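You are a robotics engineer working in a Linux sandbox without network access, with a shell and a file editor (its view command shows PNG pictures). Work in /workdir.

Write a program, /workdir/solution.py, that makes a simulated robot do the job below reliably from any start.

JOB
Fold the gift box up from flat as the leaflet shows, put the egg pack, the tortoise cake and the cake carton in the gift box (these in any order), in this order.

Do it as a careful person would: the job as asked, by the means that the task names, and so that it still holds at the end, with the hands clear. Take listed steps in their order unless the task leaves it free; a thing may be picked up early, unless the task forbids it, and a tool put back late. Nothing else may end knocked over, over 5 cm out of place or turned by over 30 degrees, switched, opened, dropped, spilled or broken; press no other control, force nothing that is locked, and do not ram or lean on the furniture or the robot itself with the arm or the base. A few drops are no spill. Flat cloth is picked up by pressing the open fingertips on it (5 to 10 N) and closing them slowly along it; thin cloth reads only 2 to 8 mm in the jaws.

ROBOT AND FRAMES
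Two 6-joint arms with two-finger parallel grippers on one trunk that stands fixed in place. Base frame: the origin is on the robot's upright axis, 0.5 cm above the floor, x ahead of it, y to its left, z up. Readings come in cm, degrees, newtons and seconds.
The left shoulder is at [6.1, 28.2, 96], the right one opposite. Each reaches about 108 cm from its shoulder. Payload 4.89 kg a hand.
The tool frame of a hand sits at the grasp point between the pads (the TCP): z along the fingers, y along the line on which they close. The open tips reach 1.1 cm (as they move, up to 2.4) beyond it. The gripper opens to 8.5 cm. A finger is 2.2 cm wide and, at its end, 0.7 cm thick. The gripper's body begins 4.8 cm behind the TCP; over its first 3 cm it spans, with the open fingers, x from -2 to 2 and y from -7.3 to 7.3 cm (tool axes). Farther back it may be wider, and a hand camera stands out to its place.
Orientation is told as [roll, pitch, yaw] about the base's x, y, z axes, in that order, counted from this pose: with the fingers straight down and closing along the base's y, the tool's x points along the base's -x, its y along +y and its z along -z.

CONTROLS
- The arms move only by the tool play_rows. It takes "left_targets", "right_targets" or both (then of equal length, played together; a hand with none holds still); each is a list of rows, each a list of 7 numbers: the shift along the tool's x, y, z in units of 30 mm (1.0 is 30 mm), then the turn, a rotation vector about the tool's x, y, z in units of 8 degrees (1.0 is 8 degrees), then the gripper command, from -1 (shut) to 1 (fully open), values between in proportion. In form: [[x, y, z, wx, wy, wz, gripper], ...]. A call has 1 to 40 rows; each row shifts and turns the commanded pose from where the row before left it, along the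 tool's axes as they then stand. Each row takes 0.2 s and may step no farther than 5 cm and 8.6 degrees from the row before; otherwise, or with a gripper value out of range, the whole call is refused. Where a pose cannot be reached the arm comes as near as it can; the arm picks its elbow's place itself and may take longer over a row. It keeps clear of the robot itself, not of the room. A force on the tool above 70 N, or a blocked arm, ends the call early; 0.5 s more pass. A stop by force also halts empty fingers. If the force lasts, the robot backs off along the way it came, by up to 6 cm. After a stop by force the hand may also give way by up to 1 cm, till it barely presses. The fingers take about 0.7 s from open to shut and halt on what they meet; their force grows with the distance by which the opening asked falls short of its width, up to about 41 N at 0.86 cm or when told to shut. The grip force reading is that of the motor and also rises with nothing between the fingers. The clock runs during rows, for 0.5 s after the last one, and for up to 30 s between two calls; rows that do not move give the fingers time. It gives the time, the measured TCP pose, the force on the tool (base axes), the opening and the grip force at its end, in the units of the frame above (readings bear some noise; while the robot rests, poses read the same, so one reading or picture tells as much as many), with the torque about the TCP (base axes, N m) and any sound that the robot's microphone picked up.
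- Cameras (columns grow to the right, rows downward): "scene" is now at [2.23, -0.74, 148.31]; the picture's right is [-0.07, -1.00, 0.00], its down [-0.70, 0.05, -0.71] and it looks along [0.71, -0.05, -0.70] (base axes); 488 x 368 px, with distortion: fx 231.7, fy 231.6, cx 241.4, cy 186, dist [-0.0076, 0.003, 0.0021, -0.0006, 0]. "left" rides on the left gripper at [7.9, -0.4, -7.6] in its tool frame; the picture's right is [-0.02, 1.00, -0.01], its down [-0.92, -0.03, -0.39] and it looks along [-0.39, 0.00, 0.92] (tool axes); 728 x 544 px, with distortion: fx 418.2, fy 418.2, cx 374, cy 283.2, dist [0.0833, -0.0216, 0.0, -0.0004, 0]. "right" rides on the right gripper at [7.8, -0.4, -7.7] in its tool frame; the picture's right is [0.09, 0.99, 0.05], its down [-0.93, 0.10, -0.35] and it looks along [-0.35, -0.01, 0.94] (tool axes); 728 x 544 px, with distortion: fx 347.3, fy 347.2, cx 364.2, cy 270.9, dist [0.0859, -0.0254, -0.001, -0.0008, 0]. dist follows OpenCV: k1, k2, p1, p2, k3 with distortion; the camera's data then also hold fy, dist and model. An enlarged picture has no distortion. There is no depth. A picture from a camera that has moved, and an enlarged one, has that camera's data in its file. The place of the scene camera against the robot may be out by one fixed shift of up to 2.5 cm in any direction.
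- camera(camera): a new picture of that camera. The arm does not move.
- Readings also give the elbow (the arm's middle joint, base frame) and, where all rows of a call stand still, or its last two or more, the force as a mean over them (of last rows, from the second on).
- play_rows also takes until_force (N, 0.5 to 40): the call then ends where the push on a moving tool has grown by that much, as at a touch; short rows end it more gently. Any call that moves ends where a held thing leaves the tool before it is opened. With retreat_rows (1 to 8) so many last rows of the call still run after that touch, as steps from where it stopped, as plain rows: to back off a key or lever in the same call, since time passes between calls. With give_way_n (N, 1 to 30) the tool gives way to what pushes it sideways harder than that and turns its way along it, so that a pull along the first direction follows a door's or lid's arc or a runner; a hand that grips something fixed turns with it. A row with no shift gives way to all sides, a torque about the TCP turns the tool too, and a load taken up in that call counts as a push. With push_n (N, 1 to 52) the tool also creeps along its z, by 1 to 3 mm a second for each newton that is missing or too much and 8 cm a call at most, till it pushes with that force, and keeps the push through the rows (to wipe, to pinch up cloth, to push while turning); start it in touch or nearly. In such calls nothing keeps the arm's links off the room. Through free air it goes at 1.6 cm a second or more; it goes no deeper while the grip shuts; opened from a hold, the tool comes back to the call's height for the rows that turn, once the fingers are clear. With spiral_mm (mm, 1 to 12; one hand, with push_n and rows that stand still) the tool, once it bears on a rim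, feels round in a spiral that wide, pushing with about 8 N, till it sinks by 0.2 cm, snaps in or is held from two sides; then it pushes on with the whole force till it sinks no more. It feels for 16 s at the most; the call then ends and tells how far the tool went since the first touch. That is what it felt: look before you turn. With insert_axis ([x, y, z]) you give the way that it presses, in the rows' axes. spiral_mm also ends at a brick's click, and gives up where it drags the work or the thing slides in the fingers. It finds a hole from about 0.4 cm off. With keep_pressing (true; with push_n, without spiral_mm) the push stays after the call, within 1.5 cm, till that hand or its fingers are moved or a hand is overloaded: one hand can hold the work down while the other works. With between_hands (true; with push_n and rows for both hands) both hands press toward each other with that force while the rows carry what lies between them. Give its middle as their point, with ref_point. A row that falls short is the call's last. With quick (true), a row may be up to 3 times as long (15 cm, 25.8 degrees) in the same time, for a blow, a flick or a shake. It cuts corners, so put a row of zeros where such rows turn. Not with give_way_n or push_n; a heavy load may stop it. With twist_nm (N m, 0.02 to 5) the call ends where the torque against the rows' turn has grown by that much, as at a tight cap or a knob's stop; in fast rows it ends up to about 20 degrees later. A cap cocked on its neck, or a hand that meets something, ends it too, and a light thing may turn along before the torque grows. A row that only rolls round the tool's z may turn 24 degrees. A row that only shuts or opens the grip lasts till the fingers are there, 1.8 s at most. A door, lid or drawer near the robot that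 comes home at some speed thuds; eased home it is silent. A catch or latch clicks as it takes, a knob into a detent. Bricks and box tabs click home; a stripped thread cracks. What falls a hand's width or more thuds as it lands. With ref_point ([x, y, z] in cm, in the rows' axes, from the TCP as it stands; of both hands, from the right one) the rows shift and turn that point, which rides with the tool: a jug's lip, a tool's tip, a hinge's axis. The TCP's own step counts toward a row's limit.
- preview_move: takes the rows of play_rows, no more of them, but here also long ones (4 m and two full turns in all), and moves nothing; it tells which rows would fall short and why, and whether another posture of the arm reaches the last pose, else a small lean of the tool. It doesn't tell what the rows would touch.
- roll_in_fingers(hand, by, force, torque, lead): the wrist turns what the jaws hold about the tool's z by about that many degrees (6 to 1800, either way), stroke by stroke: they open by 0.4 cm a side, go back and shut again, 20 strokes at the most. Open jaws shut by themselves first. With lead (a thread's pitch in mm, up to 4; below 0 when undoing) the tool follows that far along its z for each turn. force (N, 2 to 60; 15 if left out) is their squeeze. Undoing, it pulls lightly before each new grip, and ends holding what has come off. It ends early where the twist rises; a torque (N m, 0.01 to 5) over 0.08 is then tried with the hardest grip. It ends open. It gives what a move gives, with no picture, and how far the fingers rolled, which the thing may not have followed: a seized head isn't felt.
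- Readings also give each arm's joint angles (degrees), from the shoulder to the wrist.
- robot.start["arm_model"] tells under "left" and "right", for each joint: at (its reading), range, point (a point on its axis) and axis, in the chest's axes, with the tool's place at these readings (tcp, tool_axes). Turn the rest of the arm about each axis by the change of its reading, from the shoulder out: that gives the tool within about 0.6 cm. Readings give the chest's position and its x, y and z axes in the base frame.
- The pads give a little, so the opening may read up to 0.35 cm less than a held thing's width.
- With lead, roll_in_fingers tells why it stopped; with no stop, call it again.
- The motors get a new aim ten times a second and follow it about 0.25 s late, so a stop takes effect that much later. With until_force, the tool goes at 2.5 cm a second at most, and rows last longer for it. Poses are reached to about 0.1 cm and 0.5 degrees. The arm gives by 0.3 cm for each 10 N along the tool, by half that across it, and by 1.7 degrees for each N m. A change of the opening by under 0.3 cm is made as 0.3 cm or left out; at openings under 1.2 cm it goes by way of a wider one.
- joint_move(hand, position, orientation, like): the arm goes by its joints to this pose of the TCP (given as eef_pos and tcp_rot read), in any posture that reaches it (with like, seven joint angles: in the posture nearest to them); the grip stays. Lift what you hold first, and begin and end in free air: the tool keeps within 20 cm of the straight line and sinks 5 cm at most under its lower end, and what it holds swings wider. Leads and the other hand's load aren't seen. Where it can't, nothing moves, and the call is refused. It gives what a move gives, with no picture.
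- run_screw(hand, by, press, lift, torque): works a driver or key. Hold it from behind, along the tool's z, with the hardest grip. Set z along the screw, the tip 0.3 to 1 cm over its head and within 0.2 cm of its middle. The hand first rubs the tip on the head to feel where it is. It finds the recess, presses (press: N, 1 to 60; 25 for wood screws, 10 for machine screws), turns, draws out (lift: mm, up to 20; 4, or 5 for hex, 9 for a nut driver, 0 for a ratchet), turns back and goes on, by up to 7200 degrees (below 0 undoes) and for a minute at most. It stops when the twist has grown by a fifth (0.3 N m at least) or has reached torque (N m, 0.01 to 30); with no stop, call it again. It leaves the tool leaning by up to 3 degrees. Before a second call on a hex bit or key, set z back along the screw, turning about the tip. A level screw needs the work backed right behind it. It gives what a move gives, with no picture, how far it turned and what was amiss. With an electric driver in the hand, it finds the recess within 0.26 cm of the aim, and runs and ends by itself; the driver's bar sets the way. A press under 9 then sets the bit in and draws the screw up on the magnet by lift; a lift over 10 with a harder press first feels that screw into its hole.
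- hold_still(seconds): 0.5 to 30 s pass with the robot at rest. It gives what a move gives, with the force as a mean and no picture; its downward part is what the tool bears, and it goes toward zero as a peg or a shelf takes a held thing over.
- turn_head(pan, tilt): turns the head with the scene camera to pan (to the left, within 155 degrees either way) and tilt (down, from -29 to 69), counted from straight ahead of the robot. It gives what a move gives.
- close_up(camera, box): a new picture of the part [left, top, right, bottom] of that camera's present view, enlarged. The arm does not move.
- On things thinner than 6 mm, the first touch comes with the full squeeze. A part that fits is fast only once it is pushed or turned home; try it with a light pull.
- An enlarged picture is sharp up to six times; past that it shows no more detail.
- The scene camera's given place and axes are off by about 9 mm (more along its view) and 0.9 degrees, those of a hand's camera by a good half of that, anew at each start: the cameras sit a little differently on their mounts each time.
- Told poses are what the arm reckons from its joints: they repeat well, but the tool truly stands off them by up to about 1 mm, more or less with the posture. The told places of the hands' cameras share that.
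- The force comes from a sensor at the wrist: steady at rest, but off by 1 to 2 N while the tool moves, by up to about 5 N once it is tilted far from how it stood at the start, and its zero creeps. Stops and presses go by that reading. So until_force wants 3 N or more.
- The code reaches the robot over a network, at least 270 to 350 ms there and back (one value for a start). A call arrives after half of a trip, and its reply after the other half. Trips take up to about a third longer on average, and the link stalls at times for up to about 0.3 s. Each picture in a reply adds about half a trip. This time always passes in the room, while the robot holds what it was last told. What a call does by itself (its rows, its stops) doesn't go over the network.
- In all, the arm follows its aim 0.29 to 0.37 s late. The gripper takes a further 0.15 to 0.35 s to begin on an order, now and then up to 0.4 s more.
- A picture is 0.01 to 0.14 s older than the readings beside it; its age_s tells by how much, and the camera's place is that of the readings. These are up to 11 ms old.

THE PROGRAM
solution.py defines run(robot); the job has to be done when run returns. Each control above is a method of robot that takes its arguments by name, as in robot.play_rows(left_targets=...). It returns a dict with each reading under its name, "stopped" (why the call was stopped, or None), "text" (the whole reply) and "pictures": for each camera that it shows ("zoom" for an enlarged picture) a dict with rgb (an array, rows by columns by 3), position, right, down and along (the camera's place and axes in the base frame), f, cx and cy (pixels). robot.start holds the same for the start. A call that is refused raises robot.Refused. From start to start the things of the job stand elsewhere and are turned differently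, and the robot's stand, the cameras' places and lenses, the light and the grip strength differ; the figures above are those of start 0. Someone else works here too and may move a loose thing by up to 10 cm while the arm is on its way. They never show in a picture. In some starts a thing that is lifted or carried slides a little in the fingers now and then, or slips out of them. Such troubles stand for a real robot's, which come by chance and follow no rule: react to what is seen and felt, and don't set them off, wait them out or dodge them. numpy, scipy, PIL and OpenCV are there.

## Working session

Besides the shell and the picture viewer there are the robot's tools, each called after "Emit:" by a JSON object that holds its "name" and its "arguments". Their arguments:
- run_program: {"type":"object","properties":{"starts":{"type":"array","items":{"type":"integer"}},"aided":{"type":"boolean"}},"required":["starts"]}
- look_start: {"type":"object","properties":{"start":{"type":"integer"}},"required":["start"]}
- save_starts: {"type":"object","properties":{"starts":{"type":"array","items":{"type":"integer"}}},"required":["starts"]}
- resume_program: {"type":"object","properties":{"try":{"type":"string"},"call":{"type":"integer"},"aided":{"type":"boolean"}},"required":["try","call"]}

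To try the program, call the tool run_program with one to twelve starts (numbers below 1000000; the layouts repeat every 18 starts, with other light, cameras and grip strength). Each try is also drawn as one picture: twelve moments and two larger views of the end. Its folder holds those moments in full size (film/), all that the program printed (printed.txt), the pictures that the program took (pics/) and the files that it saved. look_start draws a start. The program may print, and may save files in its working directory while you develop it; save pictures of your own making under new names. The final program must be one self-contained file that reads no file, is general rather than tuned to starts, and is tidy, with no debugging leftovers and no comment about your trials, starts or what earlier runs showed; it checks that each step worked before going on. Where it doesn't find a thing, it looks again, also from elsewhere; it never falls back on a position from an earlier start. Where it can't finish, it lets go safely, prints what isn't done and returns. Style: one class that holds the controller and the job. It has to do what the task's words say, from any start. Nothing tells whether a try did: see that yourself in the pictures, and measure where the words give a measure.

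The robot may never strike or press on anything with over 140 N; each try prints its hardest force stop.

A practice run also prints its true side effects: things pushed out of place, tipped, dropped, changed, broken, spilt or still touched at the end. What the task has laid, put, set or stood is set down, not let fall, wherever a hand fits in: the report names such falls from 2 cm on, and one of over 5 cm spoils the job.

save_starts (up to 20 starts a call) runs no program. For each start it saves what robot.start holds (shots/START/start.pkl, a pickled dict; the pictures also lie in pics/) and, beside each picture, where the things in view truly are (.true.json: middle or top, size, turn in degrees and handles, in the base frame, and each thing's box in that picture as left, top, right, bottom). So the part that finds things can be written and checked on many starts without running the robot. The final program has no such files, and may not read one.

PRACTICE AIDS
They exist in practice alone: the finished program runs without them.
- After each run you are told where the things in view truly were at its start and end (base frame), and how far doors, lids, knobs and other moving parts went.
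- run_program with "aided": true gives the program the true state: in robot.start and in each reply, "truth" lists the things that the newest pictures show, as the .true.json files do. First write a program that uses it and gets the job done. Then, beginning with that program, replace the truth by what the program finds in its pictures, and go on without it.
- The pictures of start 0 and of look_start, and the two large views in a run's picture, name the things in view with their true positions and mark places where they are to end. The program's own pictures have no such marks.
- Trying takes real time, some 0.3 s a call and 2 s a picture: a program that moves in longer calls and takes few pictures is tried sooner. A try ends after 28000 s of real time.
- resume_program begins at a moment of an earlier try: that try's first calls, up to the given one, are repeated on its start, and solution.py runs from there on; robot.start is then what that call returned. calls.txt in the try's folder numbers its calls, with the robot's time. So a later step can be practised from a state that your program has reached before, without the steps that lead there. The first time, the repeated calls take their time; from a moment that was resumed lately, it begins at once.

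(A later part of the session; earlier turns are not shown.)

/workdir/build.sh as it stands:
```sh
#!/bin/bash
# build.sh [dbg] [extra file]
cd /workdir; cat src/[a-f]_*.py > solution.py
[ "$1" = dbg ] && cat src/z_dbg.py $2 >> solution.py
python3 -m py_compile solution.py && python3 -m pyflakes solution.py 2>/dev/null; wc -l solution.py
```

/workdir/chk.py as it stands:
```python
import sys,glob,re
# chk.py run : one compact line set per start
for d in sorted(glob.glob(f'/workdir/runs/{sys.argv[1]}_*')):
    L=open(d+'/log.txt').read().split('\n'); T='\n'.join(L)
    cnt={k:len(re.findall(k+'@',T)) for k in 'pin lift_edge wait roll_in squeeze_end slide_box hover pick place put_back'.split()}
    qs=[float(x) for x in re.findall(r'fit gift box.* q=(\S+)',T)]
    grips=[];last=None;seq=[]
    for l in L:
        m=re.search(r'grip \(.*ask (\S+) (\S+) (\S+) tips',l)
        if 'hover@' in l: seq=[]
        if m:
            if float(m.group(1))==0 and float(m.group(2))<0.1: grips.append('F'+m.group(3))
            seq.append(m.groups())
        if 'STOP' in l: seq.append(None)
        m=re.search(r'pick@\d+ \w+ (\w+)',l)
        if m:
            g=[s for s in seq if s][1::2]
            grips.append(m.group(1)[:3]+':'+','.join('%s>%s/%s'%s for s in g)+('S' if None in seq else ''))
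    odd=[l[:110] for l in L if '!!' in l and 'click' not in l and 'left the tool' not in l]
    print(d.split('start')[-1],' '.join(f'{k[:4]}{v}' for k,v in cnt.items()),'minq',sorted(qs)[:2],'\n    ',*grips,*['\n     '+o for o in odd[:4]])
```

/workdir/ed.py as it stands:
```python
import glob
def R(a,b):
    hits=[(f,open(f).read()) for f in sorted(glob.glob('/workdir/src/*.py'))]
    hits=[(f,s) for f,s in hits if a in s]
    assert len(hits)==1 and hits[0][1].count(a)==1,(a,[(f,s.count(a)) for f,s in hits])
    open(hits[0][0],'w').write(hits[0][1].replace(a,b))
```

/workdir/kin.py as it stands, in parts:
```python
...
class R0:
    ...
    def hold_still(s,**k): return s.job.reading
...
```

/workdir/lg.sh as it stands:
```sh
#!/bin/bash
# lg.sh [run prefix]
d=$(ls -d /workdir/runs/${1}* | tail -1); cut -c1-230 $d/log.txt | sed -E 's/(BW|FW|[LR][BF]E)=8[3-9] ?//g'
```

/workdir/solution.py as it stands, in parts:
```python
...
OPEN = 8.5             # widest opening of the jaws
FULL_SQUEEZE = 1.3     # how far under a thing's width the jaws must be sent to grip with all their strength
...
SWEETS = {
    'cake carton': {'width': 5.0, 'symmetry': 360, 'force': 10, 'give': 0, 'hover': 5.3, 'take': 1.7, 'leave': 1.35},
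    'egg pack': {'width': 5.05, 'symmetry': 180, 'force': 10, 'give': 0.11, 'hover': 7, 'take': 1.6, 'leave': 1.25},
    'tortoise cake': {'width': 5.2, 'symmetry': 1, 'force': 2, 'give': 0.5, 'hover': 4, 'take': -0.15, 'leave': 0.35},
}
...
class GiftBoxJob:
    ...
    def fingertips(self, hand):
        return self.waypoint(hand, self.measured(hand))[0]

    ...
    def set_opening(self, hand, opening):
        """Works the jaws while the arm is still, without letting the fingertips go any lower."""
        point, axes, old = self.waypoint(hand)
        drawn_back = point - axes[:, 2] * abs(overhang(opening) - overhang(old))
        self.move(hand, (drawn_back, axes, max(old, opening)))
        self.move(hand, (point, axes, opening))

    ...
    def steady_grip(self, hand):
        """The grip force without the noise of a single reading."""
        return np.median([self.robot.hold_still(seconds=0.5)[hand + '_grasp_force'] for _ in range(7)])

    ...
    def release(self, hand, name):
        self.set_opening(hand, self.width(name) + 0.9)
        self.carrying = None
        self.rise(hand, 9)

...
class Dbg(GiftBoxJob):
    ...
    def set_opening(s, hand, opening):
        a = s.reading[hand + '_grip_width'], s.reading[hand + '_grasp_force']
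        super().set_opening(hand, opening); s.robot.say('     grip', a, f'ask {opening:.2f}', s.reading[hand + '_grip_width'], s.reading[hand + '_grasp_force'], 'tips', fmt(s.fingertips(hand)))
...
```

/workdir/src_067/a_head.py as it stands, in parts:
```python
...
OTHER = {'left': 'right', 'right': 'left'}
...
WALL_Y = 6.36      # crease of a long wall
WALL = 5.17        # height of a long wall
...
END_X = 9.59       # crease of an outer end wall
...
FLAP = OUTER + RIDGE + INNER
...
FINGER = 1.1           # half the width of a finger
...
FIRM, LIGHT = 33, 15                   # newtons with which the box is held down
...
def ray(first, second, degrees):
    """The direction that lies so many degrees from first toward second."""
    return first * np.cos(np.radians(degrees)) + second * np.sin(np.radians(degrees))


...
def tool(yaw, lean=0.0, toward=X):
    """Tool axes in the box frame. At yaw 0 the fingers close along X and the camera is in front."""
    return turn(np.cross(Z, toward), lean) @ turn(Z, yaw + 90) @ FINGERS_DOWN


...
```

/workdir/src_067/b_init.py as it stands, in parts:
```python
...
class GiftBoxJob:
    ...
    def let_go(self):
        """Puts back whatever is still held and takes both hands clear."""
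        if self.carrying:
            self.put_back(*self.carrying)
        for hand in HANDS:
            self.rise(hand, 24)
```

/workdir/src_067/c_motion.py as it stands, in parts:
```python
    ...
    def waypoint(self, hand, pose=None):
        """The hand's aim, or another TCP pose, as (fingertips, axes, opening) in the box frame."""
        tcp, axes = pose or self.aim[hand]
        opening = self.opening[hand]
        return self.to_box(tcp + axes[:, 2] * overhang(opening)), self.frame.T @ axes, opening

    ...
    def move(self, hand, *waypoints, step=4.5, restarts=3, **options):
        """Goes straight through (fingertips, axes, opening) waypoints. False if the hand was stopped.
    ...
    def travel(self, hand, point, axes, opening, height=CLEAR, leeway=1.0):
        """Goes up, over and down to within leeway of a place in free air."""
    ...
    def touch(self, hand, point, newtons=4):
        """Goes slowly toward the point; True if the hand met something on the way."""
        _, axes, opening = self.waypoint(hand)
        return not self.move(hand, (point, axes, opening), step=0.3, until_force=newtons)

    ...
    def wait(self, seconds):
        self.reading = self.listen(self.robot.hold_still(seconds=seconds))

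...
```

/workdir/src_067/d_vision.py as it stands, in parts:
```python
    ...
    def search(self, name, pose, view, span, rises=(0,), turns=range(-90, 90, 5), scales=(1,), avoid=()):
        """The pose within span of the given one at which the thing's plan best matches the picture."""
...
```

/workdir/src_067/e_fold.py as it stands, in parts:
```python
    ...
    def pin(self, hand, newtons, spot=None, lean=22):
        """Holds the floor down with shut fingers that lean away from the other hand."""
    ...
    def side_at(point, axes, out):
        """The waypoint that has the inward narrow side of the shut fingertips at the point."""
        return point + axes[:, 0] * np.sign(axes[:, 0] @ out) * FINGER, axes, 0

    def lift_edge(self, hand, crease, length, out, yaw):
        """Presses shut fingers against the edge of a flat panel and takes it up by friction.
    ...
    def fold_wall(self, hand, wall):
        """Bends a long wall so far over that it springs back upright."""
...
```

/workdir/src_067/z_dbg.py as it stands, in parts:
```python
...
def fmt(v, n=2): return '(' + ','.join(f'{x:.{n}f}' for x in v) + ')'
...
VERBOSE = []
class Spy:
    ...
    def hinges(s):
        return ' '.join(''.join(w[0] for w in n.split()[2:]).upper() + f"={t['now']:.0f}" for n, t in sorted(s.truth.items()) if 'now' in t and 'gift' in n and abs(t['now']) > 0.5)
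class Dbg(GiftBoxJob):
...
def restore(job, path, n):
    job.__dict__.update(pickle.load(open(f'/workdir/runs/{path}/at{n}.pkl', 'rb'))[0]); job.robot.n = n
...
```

```bash
cd /workdir && cat > dev/g4.py <<'EOF'
import glob,re,os,numpy as np
for d in sorted(glob.glob('runs/04[346]*')+glob.glob('runs/051*')+glob.glob('runs/06[07]*')):
    if not os.path.exists(d+'/log.txt'): continue
    g=[];out={};F=[]
    for l in open(d+'/log.txt'):
        m=re.search(r'grip \(.*ask (\S+) (\S+) (\S+) tips',l)
        if m:
            g.append(tuple(map(float,m.groups())))
            if g[-1][0]==0: F.append(f'{g[-1][1]}/{g[-1][2]}')
        m=re.search(r'pick@\d+ \w+ (cak|egg).*-> True',l)
        if m and m[1] not in out:
            w=g[-2][0]-0.4; a,o,f=g[-1]
            out[m[1]]=f'{m[1]} q{w-a:.2f} c{w-o:+.2f} f{f:4.1f} k{f/(o-a):3.0f}'
    if out: print(d[5:].replace('start',''),*out.values(),*F[-2:],sep=' | ')
EOF
python3 dev/g4.py
```

```text
043_14 | cak q0.50 c+0.18 f16.2 k 51 | egg q0.50 c+0.17 f20.9 k 63
044_10 | cak q0.50 c+0.17 f13.2 k 40 | egg q0.50 c+0.19 f12.7 k 41
044_11 | cak q0.50 c+0.21 f 9.9 k 34 | egg q0.50 c+0.16 f15.7 k 46
044_12 | cak q0.50 c+0.18 f10.8 k 34 | egg q0.50 c+0.24 f10.6 k 41
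044_13 | cak q0.50 c+0.07 f14.3 k 33 | egg q0.50 c+0.25 f 8.6 k 34
044_16 | cak q0.50 c+0.25 f13.6 k 54 | egg q0.50 c+0.33 f12.2 k 72
044_17 | cak q0.50 c+0.21 f 9.3 k 32 | egg q0.50 c+0.18 f11.5 k 36
044_5 | cak q0.50 c+0.15 f 6.6 k 19 | egg q0.60 c+0.27 f 6.4 k 19
044_6 | cak q0.50 c+0.09 f15.8 k 39 | egg q0.50 c+0.28 f 7.8 k 35
044_8 | cak q0.50 c+0.17 f13.6 k 41 | egg q0.50 c+0.28 f11.0 k 50
046_1 | cak q0.45 c+0.16 f 7.5 k 26 | egg q0.45 c+0.14 f11.3 k 36 | 0.2/35.2 | 0.2/35.5
046_13 | cak q0.45 c+0.07 f13.7 k 36 | egg q0.45 c+0.26 f 7.0 k 37
046_18 | cak q0.45 c+0.12 f14.2 k 43 | egg q0.45 c+0.31 f 7.3 k 52 | 0.19/33.5 | 0.19/32.8
046_20 | cak q0.45 c+0.20 f 6.5 k 26 | egg q0.45 c+0.23 f 6.5 k 30 | 0.2/18.6 | 0.2/17.9
046_21 | cak q0.45 c+0.15 f11.8 k 39 | egg q0.45 c+0.24 f 7.1 k 34
046_22 | cak q0.45 c+0.08 f11.8 k 32 | egg q0.45 c+0.21 f 6.4 k 27 | 0.2/30.6
046_25 | cak q0.45 c+0.08 f 8.4 k 23 | egg q0.45 c+0.16 f 7.5 k 26
046_27 | cak q0.45 c+0.13 f13.1 k 41 | egg q0.45 c+0.23 f12.0 k 55
046_32 | cak q0.45 c+0.06 f16.8 k 43 | egg q0.45 c+0.20 f13.5 k 54
046_33 | cak q0.45 c+0.11 f13.7 k 40 | egg q0.55 c+0.34 f10.7 k 51 | 0.2/31.6 | 0.2/31.6
051_1810 | cak q0.45 c+0.20 f 6.7 k 27 | egg q0.45 c+0.20 f 8.2 k 33
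051_1814 | cak q0.45 c+0.11 f15.4 k 45 | egg q0.45 c+0.21 f12.4 k 52
051_1815 | cak q0.45 c+0.13 f11.0 k 34 | egg q1.05 c+0.76 f 8.3 k 29 | 0.2/22.6 | 0.2/22.6
060_1813 | cak q0.48 c+0.16 f15.3 k 48 | egg q0.59 c+0.31 f15.3 k 55 | 0.0/26.9
060_1814 | cak q0.39 c+0.06 f13.3 k 40 | egg q0.50 c+0.21 f12.4 k 43 | 0.0/33.5
060_1815 | cak q0.55 c+0.13 f13.4 k 32 | egg q0.66 c+0.39 f 8.0 k 30 | 0.2/22.9 | 0.0/23.6
060_2702 | cak q0.87 c+0.19 f12.4 k 18 | egg q0.98 c+0.33 f11.6 k 18 | 0.19/14.0 | 0.0/14.9
060_2705 | cak q0.45 c+0.19 f 9.3 k 36 | egg q0.55 c+0.32 f 8.4 k 37 | 0.0/29.1
060_2708 | cak q0.63 c+0.28 f12.4 k 35 | egg q0.75 c+0.41 f13.7 k 40 | 0.0/20.5
060_2711 | cak q0.47 c+0.18 f 8.1 k 28 | egg q0.58 c+0.12 f15.9 k 35 | 0.0/27.8
060_2714 | cak q0.48 c+0.01 f15.6 k 33 | egg q0.58 c+0.18 f15.7 k 39 | 0.0/27.3
067_2700 | cak q0.47 c+0.10 f10.9 k 29 | egg q0.58 c+0.27 f 9.8 k 32 | 0.19/30.3 | 0.0/27.8
067_2701 | cak q0.44 c+0.20 f 9.5 k 40 | egg q0.55 c+0.21 f16.5 k 49 | 0.2/30.3 | 0.0/29.8
067_2703 | cak q0.63 c+0.15 f14.4 k 30 | egg q0.74 c+0.31 f14.1 k 33 | 0.0/20.5
067_2704 | cak q0.49 c+0.13 f18.0 k 50 | egg q0.60 c+0.24 f18.5 k 51 | 0.21/29.5 | 0.0/26.3
067_2706 | cak q0.42 c+0.07 f15.4 k 44 | egg q0.53 c+0.29 f11.1 k 46 | 0.0/30.7
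067_2707 | cak q0.77 c+0.23 f18.4 k 34 | egg q0.88 c+0.19 f19.5 k 28 | 0.0/16.9
067_2709 | cak q0.83 c+0.25 f15.8 k 27 | egg q0.94 c+0.28 f23.2 k 35 | 0.0/15.7
067_2711 | cak q0.45 c+0.18 f 7.7 k 29 | egg q0.57 c+0.08 f13.6 k 28 | 0.0/28.6
```

```bash
cd /workdir && python3 - <<'EOF'
exec(open('ed.py').read())
R("FULL_SQUEEZE = 1.3     # how far under a thing's width the jaws must be sent to grip with all their strength\n","")
R("        self.grip_strength = None\n","        self.grip_rate = GRIP_RATE\n")
R("ARM_GIVE = 0.05 ","GRIP_RATE = 35                         # typical newtons of grip for each cm that the jaws stop short\nARM_GIVE = 0.05 ")
R('''        self.set_opening(hand, 0)
        self.grip_strength = self.reading[hand + '_grasp_force']
        self.set_opening(hand, OPEN)
''','')
R("'force': 10, 'give': 0, 'hover': 5.3","'force': 10, 'give': 0.15, 'hover': 5.3")
R("'give': 0.11,","'give': 0.25,")
R("'force': 2, 'give': 0.5,","'force': 2, 'give': 0.55,")
R('''        if self.fingertips(hand)[2] < max(sweet['take'], 0.3) + 1:
            squeeze = sweet['give'] + FULL_SQUEEZE * sweet['force'] / self.grip_strength
            for further in np.linspace(0, 0.4, 5):
                self.set_opening(hand, width + 0.4)
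                self.set_opening(hand, width - squeeze - further)
                if self.steady_grip(hand) > 0.6 * sweet['force']:
                    self.carrying = hand, name
                    return True
        self.release(hand, name)
        return False
''','''        if self.fingertips(hand)[2] < max(sweet['take'], 0.3) + 1 and self.grip(hand, name):
            self.carrying = hand, name
            return True
        self.release(hand, name)
        return False

    def grip(self, hand, name):
        """Closes the jaws no harder than the sweet needs, and learns their strength from a firm one."""
        sweet, width = SWEETS[name], self.width(name)
        for further in np.linspace(0, 0.4, 5):
            self.set_opening(hand, width + 0.4)
            self.set_opening(hand, width - sweet['give'] - sweet['force'] / self.grip_rate - further)
            readings = [self.robot.hold_still(seconds=0.5) for _ in range(7)]
            force, gap = np.median([(r[hand + '_grasp_force'], r[hand + '_grip_width']) for r in readings], axis=0)
            if force > 4:
                self.grip_rate = np.clip(force / max(gap - self.opening[hand], 0.1), 15, 60)
            if force > 0.6 * sweet['force']:
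                return True
        return False
''')
R("Takes a sweet from above with a measured squeeze; True if it is held.","Takes a sweet from above; True if it is held.")
EOF
./build.sh; awk 'length>120' solution.py; ./build.sh dbg
```

```text
1082 solution.py
1144 solution.py
```

Emit:
{"name": "run_program", "arguments": {"starts": [2702,2710,2712,2713], "aided": true}}

```text
start 2702: the program ran to its end; ended at 747 s after 340 calls; force stops 0; side effects: none; picture: runs/069_start2702/film.png
truly, at the start (base frame, cm): gift box middle [79.9, -20.3, 73.6], turned -57.0 degrees; egg pack middle [71.8, 16.9, 76.7], turned 118.0 degrees; gift box inside top [80.2, -20.1, 73.7], turned -57.0 degrees; tortoise cake middle [63.0, 15.4, 75.2], turned -174.0 degrees; cake carton middle [55.3, 13.4, 75.9], turned 113.0 degrees; gift box front wall middle [72.4, -25.3, 73.6], turned to 0.0 degrees (shut 90.0, open 0.0); gift box right front ear middle [79.2, -35.3, 73.6], turned to 0.0 degrees (shut 90.0, open 0.0); gift box left front ear middle [65.8, -15.1, 73.6], turned to 0.0 degrees (shut 90.0, open 0.0); gift box right outer wall middle [86.6, -30.5, 73.6], turned to 0.0 degrees (shut 90.0, open 0.0); gift box left outer wall middle [73.2, -10.2, 73.6], turned to 0.0 degrees (shut 90.0, open 0.0); gift box right wall top middle [88.2, -32.9, 73.6], turned to 0.0 degrees (shut 90.0, open 0.0); gift box left wall top middle [71.6, -7.8, 73.6], turned to 0.0 degrees (shut 90.0, open 0.0); gift box right inner wall middle [89.7, -35.2, 73.6], turned to 0.0 degrees (shut 90.0, open 0.0); sweets tray middle [63.0, 14.2, 74.2], turned -80.0 degrees; gift box left inner wall middle [70.1, -5.5, 73.6], turned to 0.0 degrees (shut 90.0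, open 0.0); gift box back wall middle [87.4, -15.4, 73.6], turned to 0.0 degrees (shut 90.0, open 0.0)
truly, at the end (base frame, cm): gift box middle [70.4, -19.0, 73.6], turned -57.0 degrees; egg pack middle [67.0, -13.9, 76.5], turned -147.0 degrees; gift box inside top [70.7, -18.7, 73.7], turned -57.0 degrees; tortoise cake middle [70.4, -18.8, 74.9], turned -174.0 degrees; cake carton middle [73.6, -24.3, 75.6], turned -147.0 degrees; gift box left wall top middle [65.3, -11.1, 78.8], turned to 88.4 degrees (shut 90.0, open 0.0); gift box right wall top middle [75.5, -26.8, 78.8], turned to 88.7 degrees (shut 90.0, open 0.0); gift box front wall middle [65.1, -22.4, 76.2], turned to 89.8 degrees (shut 90.0, open 0.0); gift box back wall middle [75.8, -15.5, 76.2], turned to 89.4 degrees (shut 90.0, open 0.0); gift box left inner wall middle [65.4, -11.4, 76.3], turned to 90.8 degrees (shut 90.0, open 0.0); gift box right inner wall middle [75.4, -26.6, 76.3], turned to 90.5 degrees (shut 90.0, open 0.0); gift box left outer wall middle [65.2, -10.9, 76.2], turned to 89.5 degrees (shut 90.0, open 0.0); gift box right outer wall middle [75.7, -27.0, 76.2], turned to 89.5 degrees (shut 90.0, open 0.0); gift box left back ear middle [68.3, -9.2, 76.1], turned to 89.6 degrees (shut 90.0, open 0.0); gift box left front ear middle [62.3, -13.1, 76.1], turned to 89.6 degrees (shut 90.0, open 0.0); gift box right back ear middle [78.5, -24.8, 76.1], turned to 89.6 degrees (shut 90.0, open 0.0)
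truly, parts that move: gift box front wall turns from 90 (shut) to 0 (open) degrees: 0 at the start, 0 to 152.1 on the way, 89.8 at the end; gift box right front ear turns from 90 (shut) to 0 (open) degrees: 0 at the start, -37.8 to 145.5 on the way, 89.6 at the end; gift box left front ear turns from 90 (shut) to 0 (open) degrees: 0 at the start, -37.8 to 143.9 on the way, 89.6 at the end; gift box right outer wall turns from 90 (shut) to 0 (open) degrees: 0 at the start, 0 to 90.9 on the way, 89.5 at the end; gift box left outer wall turns from 90 (shut) to 0 (open) degrees: 0 at the start, 0 to 90.5 on the way, 89.5 at the end; gift box right wall top turns from 90 (shut) to 0 (open) degrees: 0 at the start, 0 to 102.6 on the way, 88.7 at the end; gift box left wall top turns from 90 (shut) to 0 (open) degrees: 0 at the start, 0 to 100.9 on the way, 88.4 at the end; gift box right inner wall turns from 90 (shut) to 0 (open) degrees: 0 at the start, -0.4 to 106.9 on the way, 90.5 at the end

start 2710: the program ran to its end; ended at 705 s after 338 calls; force stops 0; side effects: none; picture: runs/069_start2710/film.png
truly, at the start (base frame, cm): gift box middle [53.7, -19.0, 75.1], turned -100.0 degrees; egg pack middle [69.2, 17.3, 78.0], turned 86.0 degrees; gift box inside top [54.1, -19.1, 75.2], turned -100.0 degrees; tortoise cake middle [60.1, 18.4, 76.7], turned 26.0 degrees; cake carton middle [52.6, 19.5, 77.3], turned 99.0 degrees; sweets tray middle [59.7, 17.9, 75.6], turned -97.0 degrees; gift box leaflet middle [85.6, -20.0, 88.2], turned -93.0 degrees; gift box right back ear middle [60.3, -32.5, 75.1], turned to 0.0 degrees (shut 90.0, open 0.0); gift box back wall middle [62.5, -20.6, 75.1], turned to 0.0 degrees (shut 90.0,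 open 0.0); gift box right outer wall middle [51.6, -31.1, 75.1], turned to 0.0 degrees (shut 90.0, open 0.0); gift box right wall top middle [51.1, -33.9, 75.1], turned to 0.0 degrees (shut 90.0, open 0.0); gift box right inner wall middle [50.7, -36.6, 75.1], turned to 0.0 degrees (shut 90.0, open 0.0); gift box left inner wall middle [56.8, -1.5, 75.1], turned to 0.0 degrees (shut 90.0, open 0.0); gift box left back ear middle [64.5, -8.6, 75.1], turned to 0.0 degrees (shut 90.0, open 0.0); gift box right front ear middle [43.0, -29.5, 75.1], turned to 0.0 degrees (shut 90.0, open 0.0); gift box left wall top middle [56.3, -4.2, 75.1], turned to 0.0 degrees (shut 90.0, open 0.0)
truly, at the end (base frame, cm): gift box middle [54.2, -20.2, 75.1], turned -99.0 degrees; egg pack middle [55.5, -13.8, 77.8], turned 169.0 degrees; gift box inside top [54.6, -20.3, 75.2], turned -99.0 degrees; tortoise cake middle [54.2, -19.8, 76.5], turned 25.0 degrees; cake carton middle [53.1, -26.3, 77.1], turned 171.0 degrees; gift box left wall top middle [55.7, -11.0, 80.3], turned to 89.7 degrees (shut 90.0, open 0.0); gift box right wall top middle [52.7, -29.5, 80.3], turned to 89.3 degrees (shut 90.0, open 0.0); gift box front wall middle [47.9, -19.2, 77.7], turned to 89.4 degrees (shut 90.0, open 0.0); gift box back wall middle [60.5, -21.3, 77.7], turned to 89.4 degrees (shut 90.0, open 0.0); gift box left inner wall middle [55.7, -11.3, 77.7], turned to 89.5 degrees (shut 90.0, open 0.0); gift box left outer wall middle [55.8, -10.8, 77.7], turned to 89.5 degrees (shut 90.0, open 0.0); gift box right inner wall middle [52.7, -29.2, 77.7], turned to 89.9 degrees (shut 90.0, open 0.0); gift box right outer wall middle [52.6, -29.7, 77.7], turned to 89.5 degrees (shut 90.0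, open 0.0); gift box left front ear middle [52.2, -10.4, 77.6], turned to 89.6 degrees (shut 90.0, open 0.0); gift box left back ear middle [59.2, -11.6, 77.6], turned to 89.6 degrees (shut 90.0, open 0.0); gift box right back ear middle [56.2, -30.1, 77.6], turned to 89.6 degrees (shut 90.0, open 0.0)
truly, parts that move: gift box right back ear turns from 90 (shut) to 0 (open) degrees: 0 at the start, -41.3 to 144.4 on the way, 89.6 at the end; gift box back wall turns from 90 (shut) to 0 (open) degrees: 0 at the start, 0 to 152.9 on the way, 89.4 at the end; gift box right outer wall turns from 90 (shut) to 0 (open) degrees: 0 at the start, 0 to 90.8 on the way, 89.5 at the end; gift box right wall top turns from 90 (shut) to 0 (open) degrees: 0 at the start, 0 to 103.1 on the way, 89.3 at the end; gift box right inner wall turns from 90 (shut) to 0 (open) degrees: 0 at the start, -0.2 to 107.6 on the way, 89.9 at the end; gift box left inner wall turns from 90 (shut) to 0 (open) degrees: 0 at the start, -0.6 to 107.7 on the way, 89.5 at the end; gift box left back ear turns from 90 (shut) to 0 (open) degrees: 0 at the start, -41.3 to 144.7 on the way, 89.6 at the end; gift box right front ear turns from 90 (shut) to 0 (open) degrees: 0 at the start, -40 to 144.4 on the way, 89.6 at the end

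start 2712: the program ran to its end; ended at 653 s after 296 calls; force stops 0; side effects: none; picture: runs/069_start2712/film.png
truly, at the start (base frame, cm): gift box middle [51.8, -23.7, 74.5], turned -87.0 degrees; egg pack middle [62.8, 5.7, 77.8], turned 76.0 degrees; gift box inside top [52.2, -23.7, 74.6], turned -87.0 degrees; tortoise cake middle [54.2, 8.0, 76.2], turned -58.0 degrees; cake carton middle [46.9, 13.5, 76.7], turned 161.0 degrees; sweets tray middle [54.4, 9.4, 75.1], turned -112.0 degrees; gift box right wall top middle [52.6, -38.7, 74.5], turned to 0.0 degrees (shut 90.0, open 0.0); gift box right inner wall middle [52.8, -41.5, 74.5], turned to 0.0 degrees (shut 90.0, open 0.0); gift box right back ear middle [61.2, -35.4, 74.5], turned to 0.0 degrees (shut 90.0, open 0.0); gift box right outer wall middle [52.5, -35.9, 74.5], turned to 0.0 degrees (shut 90.0, open 0.0); gift box right front ear middle [43.7, -36.3, 74.5], turned to 0.0 degrees (shut 90.0, open 0.0); gift box back wall middle [60.7, -23.2, 74.5], turned to 0.0 degrees (shut 90.0, open 0.0); gift box leaflet middle [84.0, -22.9, 87.7], turned -77.0 degrees; gift box front wall middle [42.8, -24.2, 74.5], turned to 0.0 degrees (shut 90.0, open 0.0); gift box left inner wall middle [50.8, -5.9, 74.5], turned to 0.0 degrees (shut 90.0, open 0.0)
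truly, at the end (base frame, cm): gift box middle [52.3, -24.7, 74.5], turned -86.0 degrees; egg pack middle [52.3, -18.6, 77.6], turned 178.0 degrees; gift box inside top [52.7, -24.7, 74.6], turned -86.0 degrees; tortoise cake middle [52.2, -24.6, 76.0], turned -59.0 degrees; cake carton middle [52.8, -30.9, 76.5], turned -176.0 degrees; gift box right wall top middle [53.0, -34.0, 79.7], turned to 88.6 degrees (shut 90.0, open 0.0); gift box left wall top middle [51.7, -15.3, 79.7], turned to 89.1 degrees (shut 90.0, open 0.0); gift box back wall middle [58.7, -24.2, 77.1], turned to 89.4 degrees (shut 90.0, open 0.0); gift box front wall middle [45.9, -25.1, 77.1], turned to 89.2 degrees (shut 90.0, open 0.0); gift box right inner wall middle [52.9, -33.8, 77.2], turned to 90.6 degrees (shut 90.0, open 0.0); gift box left inner wall middle [51.7, -15.6, 77.2], turned to 90.1 degrees (shut 90.0, open 0.0); gift box right outer wall middle [53.0, -34.3, 77.1], turned to 89.5 degrees (shut 90.0, open 0.0); gift box left outer wall middle [51.6, -15.1, 77.1], turned to 89.5 degrees (shut 90.0, open 0.0); gift box right front ear middle [49.4, -34.3, 77.0], turned to 89.6 degrees (shut 90.0, open 0.0); gift box right back ear middle [56.5, -33.8, 77.0], turned to 89.6 degrees (shut 90.0, open 0.0); gift box left front ear middle [48.1, -15.6, 77.0], turned to 89.6 degrees (shut 90.0, open 0.0)
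truly, parts that move: gift box right wall top turns from 90 (shut) to 0 (open) degrees: 0 at the start, -0.5 to 102.8 on the way, 88.6 at the end; gift box right inner wall turns from 90 (shut) to 0 (open) degrees: 0 at the start, 0 to 97.2 on the way, 90.6 at the end; gift box right back ear turns from 90 (shut) to 0 (open) degrees: 0 at the start, -38.6 to 144.3 on the way, 89.6 at the end; gift box right outer wall turns from 90 (shut) to 0 (open) degrees: 0 at the start, 0 to 90.8 on the way, 89.5 at the end; gift box right front ear turns from 90 (shut) to 0 (open) degrees: 0 at the start, -45.5 to 145.2 on the way, 89.6 at the end; gift box back wall turns from 90 (shut) to 0 (open) degrees: 0 at the start, 0 to 152.3 on the way, 89.4 at the end; gift box front wall turns from 90 (shut) to 0 (open) degrees: 0 at the start, 0 to 153.8 on the way, 89.2 at the end; gift box left inner wall turns from 90 (shut) to 0 (open) degrees: 0 at the start, 0 to 105.7 on the way, 90.1 at the end

start 2713: the program ran to its end; ended at 764 s after 341 calls; force stops 0; side effects: none; picture: runs/069_start2713/film.png
truly, at the start (base frame, cm): gift box middle [60.8, -18.4, 73.4], turned -98.0 degrees; egg pack middle [77.3, 17.0, 76.6], turned 92.0 degrees; gift box inside top [61.2, -18.5, 73.5], turned -98.0 degrees; tortoise cake middle [65.4, 18.5, 75.0], turned 178.0 degrees; cake carton middle [57.3, 19.6, 75.5], turned -83.0 degrees; sweets tray middle [66.6, 18.0, 74.0], turned -92.0 degrees; gift box front wall middle [51.9, -17.1, 73.4], turned to 0.0 degrees (shut 90.0, open 0.0); gift box right front ear middle [50.3, -29.2, 73.4], turned to 0.0 degrees (shut 90.0, open 0.0); gift box left front ear middle [53.8, -5.1, 73.4], turned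 to 0.0 degrees (shut 90.0, open 0.0); gift box right outer wall middle [59.0, -30.5, 73.4], turned to 0.0 degrees (shut 90.0, open 0.0); gift box left outer wall middle [62.6, -6.3, 73.4], turned to 0.0 degrees (shut 90.0, open 0.0); gift box back wall middle [69.7, -19.7, 73.4], turned to 0.0 degrees (shut 90.0, open 0.0); gift box right wall top middle [58.6, -33.3, 73.4], turned to 0.0 degrees (shut 90.0, open 0.0); gift box left wall top middle [63.0, -3.5, 73.4], turned to 0.0 degrees (shut 90.0, open 0.0); gift box right inner wall middle [58.2, -36.0, 73.4], turned to 0.0 degrees (shut 90.0, open 0.0); gift box left inner wall middle [63.4, -0.8, 73.4], turned to 0.0 degrees (shut 90.0, open 0.0)
truly, at the end (base frame, cm): gift box middle [61.3, -19.6, 73.4], turned -99.0 degrees; egg pack middle [62.3, -13.6, 76.4], turned 172.0 degrees; gift box inside top [61.7, -19.7, 73.5], turned -99.0 degrees; tortoise cake middle [61.4, -19.7, 74.7], turned 178.0 degrees; cake carton middle [60.6, -26.0, 75.3], turned -9.0 degrees; gift box right wall top middle [59.9, -28.9, 78.6], turned to 88.7 degrees (shut 90.0, open 0.0); gift box left wall top middle [62.8, -10.3, 78.6], turned to 88.7 degrees (shut 90.0, open 0.0); gift box front wall middle [55.0, -18.6, 76.0], turned to 89.3 degrees (shut 90.0, open 0.0); gift box back wall middle [67.7, -20.6, 76.0], turned to 89.2 degrees (shut 90.0, open 0.0); gift box right inner wall middle [59.9, -28.6, 76.1], turned to 90.5 degrees (shut 90.0, open 0.0); gift box left inner wall middle [62.8, -10.6, 76.1], turned to 90.6 degrees (shut 90.0, open 0.0); gift box right outer wall middle [59.8, -29.1, 76.0], turned to 89.5 degrees (shut 90.0, open 0.0); gift box left outer wall middle [62.8, -10.1, 76.0], turned to 89.5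 degrees (shut 90.0, open 0.0); gift box right front ear middle [56.4, -28.3, 75.9], turned to 89.6 degrees (shut 90.0, open 0.0); gift box right back ear middle [63.4, -29.4, 75.9], turned to 89.6 degrees (shut 90.0, open 0.0); gift box left front ear middle [59.3, -9.8, 75.9], turned to 89.6 degrees (shut 90.0, open 0.0)
truly, parts that move: gift box front wall turns from 90 (shut) to 0 (open) degrees: 0 at the start, 0 to 151.3 on the way, 89.3 at the end; gift box right front ear turns from 90 (shut) to 0 (open) degrees: 0 at the start, -34.1 to 143.1 on the way, 89.6 at the end; gift box left front ear turns from 90 (shut) to 0 (open) degrees: 0 at the start, -34.1 to 143.4 on the way, 89.6 at the end; gift box right outer wall turns from 90 (shut) to 0 (open) degrees: 0 at the start, 0 to 90.5 on the way, 89.5 at the end; gift box left outer wall turns from 90 (shut) to 0 (open) degrees: 0 at the start, 0 to 90.5 on the way, 89.5 at the end; gift box back wall turns from 90 (shut) to 0 (open) degrees: 0 at the start, 0 to 160.7 on the way, 89.2 at the end; gift box right wall top turns from 90 (shut) to 0 (open) degrees: 0 at the start, -0.6 to 103.8 on the way, 88.7 at the end; gift box left wall top turns from 90 (shut) to 0 (open) degrees: 0 at the start, 0 to 103.9 on the way, 88.7 at the end
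```

```bash
cd /workdir && python3 chk.py 069; cat runs/069_*/printed.txt; grep -n "steady_grip" src/*.py; ./lg.sh 069_start2713 | grep -E "lift_edge@|wait@|fold_wall@" | head -9 | cut -c1-110
```

```text
2702 pin8 lift6 wait8 roll2 sque2 slid2 hove4 pick3 plac3 put_0 minq [0.64, 0.64] 
     cak:4.96>5.23/5.6,4.68>5.21/10.9 egg:4.57>5.09/10.7 tor:4.61>4.75/3.7 
       3    8 !! left hand out of reach, approached as far as the arm can row 11 (row 11: joint 3 at its end (1 is 
2710 pin8 lift7 wait8 roll2 sque2 slid0 hove4 pick3 plac3 put_0 minq [0.63, 0.63] 
     cak:4.56>4.8/6.6 egg:4.04>4.5/15.8 tor:4.43>4.5/1.2,4.33>4.43/1.2,4.23>4.31/2.5S
2712 pin8 lift6 wait8 roll2 sque2 slid0 hove3 pick3 plac3 put_0 minq [0.59, 0.63] 
     cak:4.86>5.13/12.6 egg:4.52>4.67/8.6 tor:4.65>4.67/1.8
2713 pin10 lift11 wait10 roll2 sque2 slid0 hove3 pick3 plac3 put_0 minq [0.61, 0.61] 
     cak:4.46>4.8/19.9 egg:4.74>4.86/8.0 tor:4.93>4.86/2.9 
      93  215 !! off right fold_wall aim (3.5,3.6,1.1) by (0.1,0.3,0.7) F (1,6,17)
src/c_motion.py:127:    def steady_grip(self, hand):
 27   56 lift_edge@22 right -> 0.9 | FW=1
 35   70 lift_edge@27 right -> 3.5 | FW=49
 38   84 wait@37 -> None | FW=151 LFE=-34 RFE=-34
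 41   90 fold_wall@15 right front -> None | LFE=-16 RFE=-16
 55  118 lift_edge@48 right -> 0.5 | LFE=-16 RFE=-16
 61  129 lift_edge@55 right -> 0.5 | LFE=-16 RFE=-16
 64  143 wait@63 -> None | LFE=-16 RFE=-16
 73  163 lift_edge@67 right -> 0.3 | LFE=-16 RFE=-16
 79  174 lift_edge@73 right -> 0.9 | LFE=-16 RFE=-16
```

```bash
cd /workdir && python3 - <<'EOF'
exec(open('ed.py').read())
R('''
    def steady_grip(self, hand):
        """The grip force without the noise of a single reading."""
        return np.median([self.robot.hold_still(seconds=0.5)[hand + '_grasp_force'] for _ in range(7)])
''','')
EOF
./lg.sh 069_start2713 | awk '$1>=41 && $1<=100' | cut -c1-150; for d in runs/04[46]_* runs/051_* runs/06[079]_*; do echo -n "${d#runs/0}:" | sed 's/start//'; grep -E "lift_edge@|fold_wall@|raise_end@" $d/log.txt | sed -E 's/.*lift_edge.*/i/; s/.*(fold_wall|raise_end)@[0-9]+ \w+ (f|b)?.*/\2,/' | tr -d '\n'; echo -n " "; done
```

```text
 41   90      fit gift box right err=(-0.07,0.17,0.10) yaw-0.1 q=0.77 front=88.55
 41   90 fold_wall@15 right front -> None | LFE=-16 RFE=-16
 48  103      fit gift box right err=(-0.02,0.16,0.10) yaw-0.1 q=0.78 front=88.48
 48  103 pin@41 left -> None | LFE=-16 RFE=-16
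 55  118 lift_edge@48 right -> 0.5 | LFE=-16 RFE=-16
 61  129 lift_edge@55 right -> 0.5 | LFE=-16 RFE=-16
 64  143 wait@63 -> None | LFE=-16 RFE=-16
 67  149      fit gift box right err=(-0.06,0.10,0.10) yaw-0.1 q=0.77 front=88.55
 67  149 pin@67 left -> None | LFE=-16 RFE=-16
 73  163 lift_edge@67 right -> 0.3 | LFE=-16 RFE=-16
 79  174 lift_edge@73 right -> 0.9 | LFE=-16 RFE=-16
 82  188 wait@81 -> None | LFE=-16 RFE=-16
 85  194      fit gift box right err=(-0.09,0.13,0.10) yaw-0.2 q=0.78 front=88.54
 85  194 pin@85 left -> None | LFE=-16 RFE=-16
 91  208 lift_edge@85 right -> 9.3 | BW=48 LFE=-16 RFE=-16
 93  215 !! off right fold_wall aim (3.5,3.6,1.1) by (0.1,0.3,0.7) F (1,6,17)
 94  222 wait@93 -> None | BW=161 LBE=-72 LFE=-16 RBE=-72 RFE=-16
 97  228      fit gift box right err=(-0.08,0.15,0.10) yaw+0.7 q=0.61 front=88.42 back=94.83
 97  228 fold_wall@41 right back -> None | BW=94 LBE=-39 LFE=-16 RBE=-39 RFE=-16
44_10:iif,ib,ii,ii, 44_11:iif,ib,ii,ii, 44_12:iif,ib,ii,ii, 44_13:iif,ib,ii,ii, 44_16:if,ib,ii,ii, 44_17:if,ib,ii,ii, 44_5:if,ib,ii,ii, 44_6:if,ib,ii,ii, 44_8:if,ib,ii,ii, 46_1:if,ib,ii,ii, 46_13:iif,ib,ii,ii, 46_18:iif,ib,ii,ii, 46_20:if,ib,ii,ii, 46_21:if,ib,ii,ii, 46_22:ib,if,ii,ii, 46_25:if,ib,ii,ii, 46_27:iif,ib,ii,ii, 46_32:if,ib,ii,ii, 46_33:ib,iif,ii,ii, 51_1810:if,ib,ii,ii, 51_1813:iiiiiiiiii 51_1814:iif,ib,ii,ii, 51_1815:ib,if,ii,ii, 60_1813:iif,ib,ii,ii, 60_1814:iif,ib,ii,ii, 60_1815:ib,if,ii,ii, 60_2702:if,ib,ii,ii, 60_2705:if,ib,ii,ii, 60_2708:iif,ib,ii,ii, 60_2711:if,ib,ii,ii, 60_2714:if,ib,ii,ii, 67_2700:iif,iib,ii,ii, 67_2701:if,ib,ii,ii, 67_2703:if,ib,ii,ii, 67_2704:ib,if,ii,ii, 67_2706:if,ib,ii,ii, 67_2707:if,ib,ii,ii, 67_2709:iif,ib,ii,ii, 67_2711:iif,ib,ii,ii, 69_2702:if,ib,ii,ii, 69_2710:iif,ib,ii,ii, 69_2712:if,ib,ii,ii, 69_2713:iif,iiiiib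,ii,ii, 
```

```bash
cd /workdir && cat > dev/r30.py <<'EOF'
def run(robot):
    j = Dbg(Spy(robot)); restore(j, '069_start2713', 48)
    VERBOSE.extend(['lift_edge', 'touch'])
    hand, out = 'right', Y
    for i in range(4):
        f = j.lift_edge(hand, out * WALL_Y - X * 3.5, WALL, out, 0)
        if f > 2.5: break
EOF
./build.sh dbg dev/r30.py
```

```text
1147 solution.py
```

Emit:
{"name": "resume_program", "arguments": {"try": "069_start2713", "call": 48, "aided": true}}

```text
start 2713: the program ran to its end; ended at 119 s after 8 calls; force stops 0; side effects: month box is still touched; month box back is still touched; picture: runs/070_start2713/film.png
truly, at the start (base frame, cm): gift box middle [60.8, -18.4, 73.4], turned -98.0 degrees; egg pack middle [77.3, 17.0, 76.6], turned 92.0 degrees; gift box inside top [61.2, -18.5, 73.5], turned -98.0 degrees; tortoise cake middle [65.4, 18.5, 75.0], turned 178.0 degrees; cake carton middle [57.3, 19.6, 75.5], turned -83.0 degrees; sweets tray middle [66.6, 18.0, 74.0], turned -92.0 degrees; gift box front wall middle [51.9, -17.1, 73.4], turned to 0.0 degrees (shut 90.0, open 0.0); gift box right front ear middle [50.3, -29.2, 73.4], turned to 0.0 degrees (shut 90.0, open 0.0); gift box left front ear middle [53.8, -5.1, 73.4], turned to 0.0 degrees (shut 90.0, open 0.0); gift box right outer wall middle [59.0, -30.5, 73.4], turned to 0.0 degrees (shut 90.0, open 0.0); gift box left outer wall middle [62.6, -6.3, 73.4], turned to 0.0 degrees (shut 90.0, open 0.0); gift box back wall middle [69.7, -19.7, 73.4], turned to 0.0 degrees (shut 90.0, open 0.0); gift box right wall top middle [58.6, -33.3, 73.4], turned to 0.0 degrees (shut 90.0, open 0.0); gift box left wall top middle [63.0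, -3.5, 73.4], turned to 0.0 degrees (shut 90.0, open 0.0); gift box right inner wall middle [58.2, -36.0, 73.4], turned to 0.0 degrees (shut 90.0, open 0.0); gift box left inner wall middle [63.4, -0.8, 73.4], turned to 0.0 degrees (shut 90.0, open 0.0)
truly, at the end (base frame, cm): gift box middle [61.1, -18.5, 73.4], turned -98.0 degrees; egg pack middle [77.3, 17.0, 76.6], turned 92.0 degrees; gift box inside top [61.5, -18.5, 73.5], turned -98.0 degrees; tortoise cake middle [65.4, 18.5, 75.0], turned 178.0 degrees; cake carton middle [57.3, 19.6, 75.5], turned -83.0 degrees; gift box back wall middle [69.1, -19.6, 75.4], turned to 48.3 degrees (shut 90.0, open 0.0); gift box front wall middle [54.8, -17.5, 76.0], turned to 88.8 degrees (shut 90.0, open 0.0); gift box left outer wall middle [62.9, -6.4, 73.4], turned to 0.0 degrees (shut 90.0, open 0.0); gift box left front ear middle [55.8, -5.5, 75.9], turned to -15.7 degrees (shut 90.0, open 0.0); gift box left back ear middle [70.8, -7.6, 75.3], turned to 0.0 degrees (shut 90.0, open 0.0); gift box left wall top middle [63.3, -3.6, 73.4], turned to -0.0 degrees (shut 90.0, open 0.0); gift box left inner wall middle [63.7, -0.8, 73.4], turned to -0.0 degrees (shut 90.0, open 0.0); gift box right back ear middle [67.3, -31.6, 75.3], turned to 0.0 degrees (shut 90.0, open 0.0); gift box right outer wall middle [59.4, -30.5, 73.4], turned to 0.0 degrees (shut 90.0, open 0.0); gift box right front ear middle [52.3, -29.3, 75.9], turned to -15.7 degrees (shut 90.0, open 0.0); gift box leaflet middle [94.9, -18.7, 86.6], turned -93.0 degrees
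truly, parts that move: gift box front wall turns from 90 (shut) to 0 (open) degrees: 0 at the start, 0 to 151.3 on the way, 88.8 at the end; gift box right front ear turns from 90 (shut) to 0 (open) degrees: 0 at the start, -34.1 to 0 on the way, -15.7 at the end; gift box left front ear turns from 90 (shut) to 0 (open) degrees: 0 at the start, -34.1 to 0 on the way, -15.7 at the end; gift box right outer wall turns from 90 (shut) to 0 (open) degrees: 0 at the start, 0 to 0 on the way, 0 at the end; gift box left outer wall turns from 90 (shut) to 0 (open) degrees: 0 at the start, 0 to 0 on the way, 0 at the end; gift box back wall turns from 90 (shut) to 0 (open) degrees: 0 at the start, 0 to 48.3 on the way, 48.3 at the end; gift box right wall top turns from 90 (shut) to 0 (open) degrees: 0 at the start, 0 to 0 on the way, -0 at the end; gift box left wall top turns from 90 (shut) to 0 (open) degrees: 0 at the start, 0 to 0 on the way, -0 at the end
```

```bash
cd /workdir && ./lg.sh 070 | sed -E 's/L?R?FE=-1[0-9]//g' | cut -c1-110 | tr -s ' '
```

```text
 50 109 mv (-3.4,13.2,-0.0) w 0.0 32.1 F (0,0,2) 
 51 110 mv (-3.3,12.8,0.0) w 0.0 31.3 F (0,1,2) 
 52 112 mv (-3.3,12.6,0.0) w 0.0 31.6 F (0,1,1) 
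 53 113 mv (-3.3,12.6,0.0) w 0.0 32.7 F (-0,4,1) 
 54 114 mv (-3.3,12.6,0.0) w 0.0 32.7 F (-1,6,-0) 
 55 115 mv (-3.3,12.6,0.1) w 0.0 33.1 F (1,9,0) 
 56 119 mv (-3.3,10.8,3.5) w 0.0 32.7 F (-1,8,5) BW=48 
 56 119 lift_edge@48 right -> 9.5 | BW=48 
```

```bash
cd /workdir && cat > dev/r30.py <<'EOF'
def run(robot):
    j = Dbg(Spy(robot)); restore(j, '069_start2713', 48)
    self, hand, out, length, yaw = j, 'right', Y, WALL, 0
    crease = out * WALL_Y - X * 3.5
    def st(tag): return f"{tag}{fmt(j.fingertips(hand)[1:])}F{fmt(j.force(hand)[1:], 1)}" + ''.join(re.findall(r'BW=\d+', j.robot.hinges()))
    for limit in (3, 3, 5, 5, 7, 7):
        axes, start = tool(yaw), crease + out * (length + FINGER + 0.5)
        self.travel(hand, start + Z * 0.5, axes, 0)
        unloaded = self.force(hand)
        self.touch(hand, start - Z * 0.6); o = [st('t')]
        point = self.waypoint(hand)[0] - Z * 0.03 - out * 0.35
        for _ in range(12):
            point = point - out * 0.15
            self.move(hand, (point, axes, 0)); o.append(st(''))
            if (self.force(hand) - unloaded) @ out > limit:
                break
        radius = WALL - (self.fingertips(hand) - point) @ out - 0.05
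        bend = point - out * (FINGER + radius)
        path = [(bend + ray(out, Z, a) * radius, min(a, 20)) for a in (2, 4, 7, 11)]
        self.move(hand, *[self.side_at(edge, tool(yaw, lean, out), out) for edge, lean in path], step=0.7)
        print(limit, o[0], *o[-2:], st('UP'))
        self.move(hand, (start + Z, axes, 0))
        self.travel(hand, crease + out * 3.5 + Z * 3, axes, 0, height=4); self.touch(hand, crease + out * 3.5 - Z, 12); self.wait(4)
EOF
./build.sh dbg dev/r30.py
```

```text
1163 solution.py
```

Emit:
{"name": "resume_program", "arguments": {"try": "069_start2713", "call": 48, "aided": true}}

```text
start 2713: the program ran to its end; ended at 227 s after 57 calls; force stops 0; side effects: month box is still touched; month box back is still touched; picture: runs/071_start2713/film.png
truly, at the start (base frame, cm): gift box middle [60.8, -18.4, 73.4], turned -98.0 degrees; egg pack middle [77.3, 17.0, 76.6], turned 92.0 degrees; gift box inside top [61.2, -18.5, 73.5], turned -98.0 degrees; tortoise cake middle [65.4, 18.5, 75.0], turned 178.0 degrees; cake carton middle [57.3, 19.6, 75.5], turned -83.0 degrees; sweets tray middle [66.6, 18.0, 74.0], turned -92.0 degrees; gift box front wall middle [51.9, -17.1, 73.4], turned to 0.0 degrees (shut 90.0, open 0.0); gift box right front ear middle [50.3, -29.2, 73.4], turned to 0.0 degrees (shut 90.0, open 0.0); gift box left front ear middle [53.8, -5.1, 73.4], turned to 0.0 degrees (shut 90.0, open 0.0); gift box right outer wall middle [59.0, -30.5, 73.4], turned to 0.0 degrees (shut 90.0, open 0.0); gift box left outer wall middle [62.6, -6.3, 73.4], turned to 0.0 degrees (shut 90.0, open 0.0); gift box back wall middle [69.7, -19.7, 73.4], turned to 0.0 degrees (shut 90.0,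 open 0.0); gift box right wall top middle [58.6, -33.3, 73.4], turned to 0.0 degrees (shut 90.0, open 0.0); gift box left wall top middle [63.0, -3.5, 73.4], turned to 0.0 degrees (shut 90.0, open 0.0); gift box right inner wall middle [58.2, -36.0, 73.4], turned to 0.0 degrees (shut 90.0, open 0.0); gift box left inner wall middle [63.4, -0.8, 73.4], turned to 0.0 degrees (shut 90.0, open 0.0)
truly, at the end (base frame, cm): gift box middle [61.2, -18.5, 73.4], turned -98.0 degrees; gift box inside top [61.6, -18.6, 73.5], turned -98.0 degrees; tortoise cake middle [65.4, 18.5, 75.0], turned 178.0 degrees; cake carton middle [57.3, 19.6, 75.5], turned -83.0 degrees; gift box back wall middle [70.1, -19.8, 73.4], turned to -0.0 degrees (shut 90.0, open 0.0); gift box front wall middle [54.9, -17.6, 76.0], turned to 88.7 degrees (shut 90.0, open 0.0); gift box left outer wall middle [63.0, -6.4, 73.4], turned to 0.0 degrees (shut 90.0, open 0.0); gift box left front ear middle [55.9, -5.5, 75.9], turned to -15.7 degrees (shut 90.0, open 0.0); gift box left back ear middle [71.7, -7.8, 73.4], turned to 0.0 degrees (shut 90.0, open 0.0); gift box left inner wall middle [63.9, -0.9, 73.4], turned to -0.0 degrees (shut 90.0, open 0.0); gift box right back ear middle [68.2, -31.8, 73.4], turned to 0.0 degrees (shut 90.0, open 0.0); gift box right outer wall middle [59.4, -30.6, 73.4], turned to 0.0 degrees (shut 90.0, open 0.0); gift box right front ear middle [52.4, -29.4, 75.9], turned to -15.7 degrees (shut 90.0, open 0.0); gift box right wall top middle [59.0, -33.4, 73.4], turned to -0.0 degrees (shut 90.0, open 0.0); gift box right inner wall middle [58.6, -36.1, 73.4], turned to -0.0 degrees (shut 90.0, open 0.0); gift box leaflet middle [94.9, -18.7, 86.6], turned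 -93.0 degrees
truly, parts that move: gift box front wall turns from 90 (shut) to 0 (open) degrees: 0 at the start, 0 to 88.8 on the way, 88.7 at the end; gift box right front ear turns from 90 (shut) to 0 (open) degrees: 0 at the start, -15.7 to 0 on the way, -15.7 at the end; gift box left front ear turns from 90 (shut) to 0 (open) degrees: 0 at the start, -15.7 to 0 on the way, -15.7 at the end; gift box right outer wall turns from 90 (shut) to 0 (open) degrees: 0 at the start, 0 to 0 on the way, 0 at the end; gift box left outer wall turns from 90 (shut) to 0 (open) degrees: 0 at the start, 0 to 0 on the way, 0 at the end; gift box back wall turns from 90 (shut) to 0 (open) degrees: 0 at the start, 0 to 10.2 on the way, -0 at the end; gift box right wall top turns from 90 (shut) to 0 (open) degrees: 0 at the start, 0 to 0 on the way, -0 at the end; gift box left wall top turns from 90 (shut) to 0 (open) degrees: 0 at the start, 0 to 0 on the way, -0 at the end
3 t(13.31,-0.01)F(0.2,1.8) (12.62,-0.00)F(0.7,1.3) (12.61,0.00)F(4.8,0.5) UP(12.30,0.64)F(-0.1,0.1)BW=1
3 t(13.12,0.00)F(0.3,2.2) (12.67,0.02)F(0.9,1.1) (12.64,0.02)F(4.6,0.9) UP(12.33,0.69)F(-0.1,0.0)BW=1
5 t(13.16,-0.01)F(0.6,2.7) (12.67,0.02)F(5.1,0.5) (12.66,0.04)F(10.7,-0.6) UP(12.53,0.77)F(8.4,-0.4)BW=10
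5 t(13.14,-0.00)F(0.4,1.9) (12.68,-0.01)F(1.2,2.3) (12.67,-0.01)F(5.5,1.1) UP(12.57,0.68)F(6.0,-0.9)BW=9
7 t(13.14,-0.00)F(0.4,1.8) (12.69,-0.01)F(5.0,0.9) (12.68,0.00)F(9.3,0.2) UP(12.58,0.74)F(8.3,-0.1)BW=10
7 t(13.09,0.01)F(1.0,2.3) (12.68,0.01)F(3.3,1.6) (12.68,0.02)F(8.8,0.5) UP(12.60,0.61)F(6.9,-0.7)BW=9
```

```bash
cd /workdir && python3 - <<'EOF'
exec(open('ed.py').read())
R("def lift_edge(self, hand, crease, length, out, yaw):","def lift_edge(self, hand, crease, length, out, yaw, newtons):")
R("if (self.force(hand) - unloaded) @ out > 7:","if (self.force(hand) - unloaded) @ out > newtons:")
R('''        for _ in range(6):
            self.pin(OTHER[hand], FIRM, -aside''','''        for attempt in range(6):
            self.pin(OTHER[hand], FIRM, -aside''')
R("self.lift_edge(hand, out * WALL_Y - aside, WALL, out, 0) > 4.5","self.lift_edge(hand, out * WALL_Y - aside, WALL, out, 0, EDGE_PUSH + attempt) > 4.5")
R("self.lift_edge(hand, out * END_X, FLAP, out, yaw)","self.lift_edge(hand, out * END_X, FLAP, out, yaw, EDGE_PUSH)")
R("GRIP_RATE = 35 ","EDGE_PUSH = 7                          # newtons against a panel's edge, to lift it by friction\nGRIP_RATE = 35 ")
EOF
cat > dev/r30.py <<'EOF'
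EDGE_PUSH = 11.5
def run(robot):
    j = Dbg(Spy(robot)); restore(j, '069_start2713', 15)
    j.fold_wall('right', 'front'); j.fold_wall('right', 'back'); j.let_go()
EOF
./build.sh dbg dev/r30.py
```

```text
1145 solution.py
```

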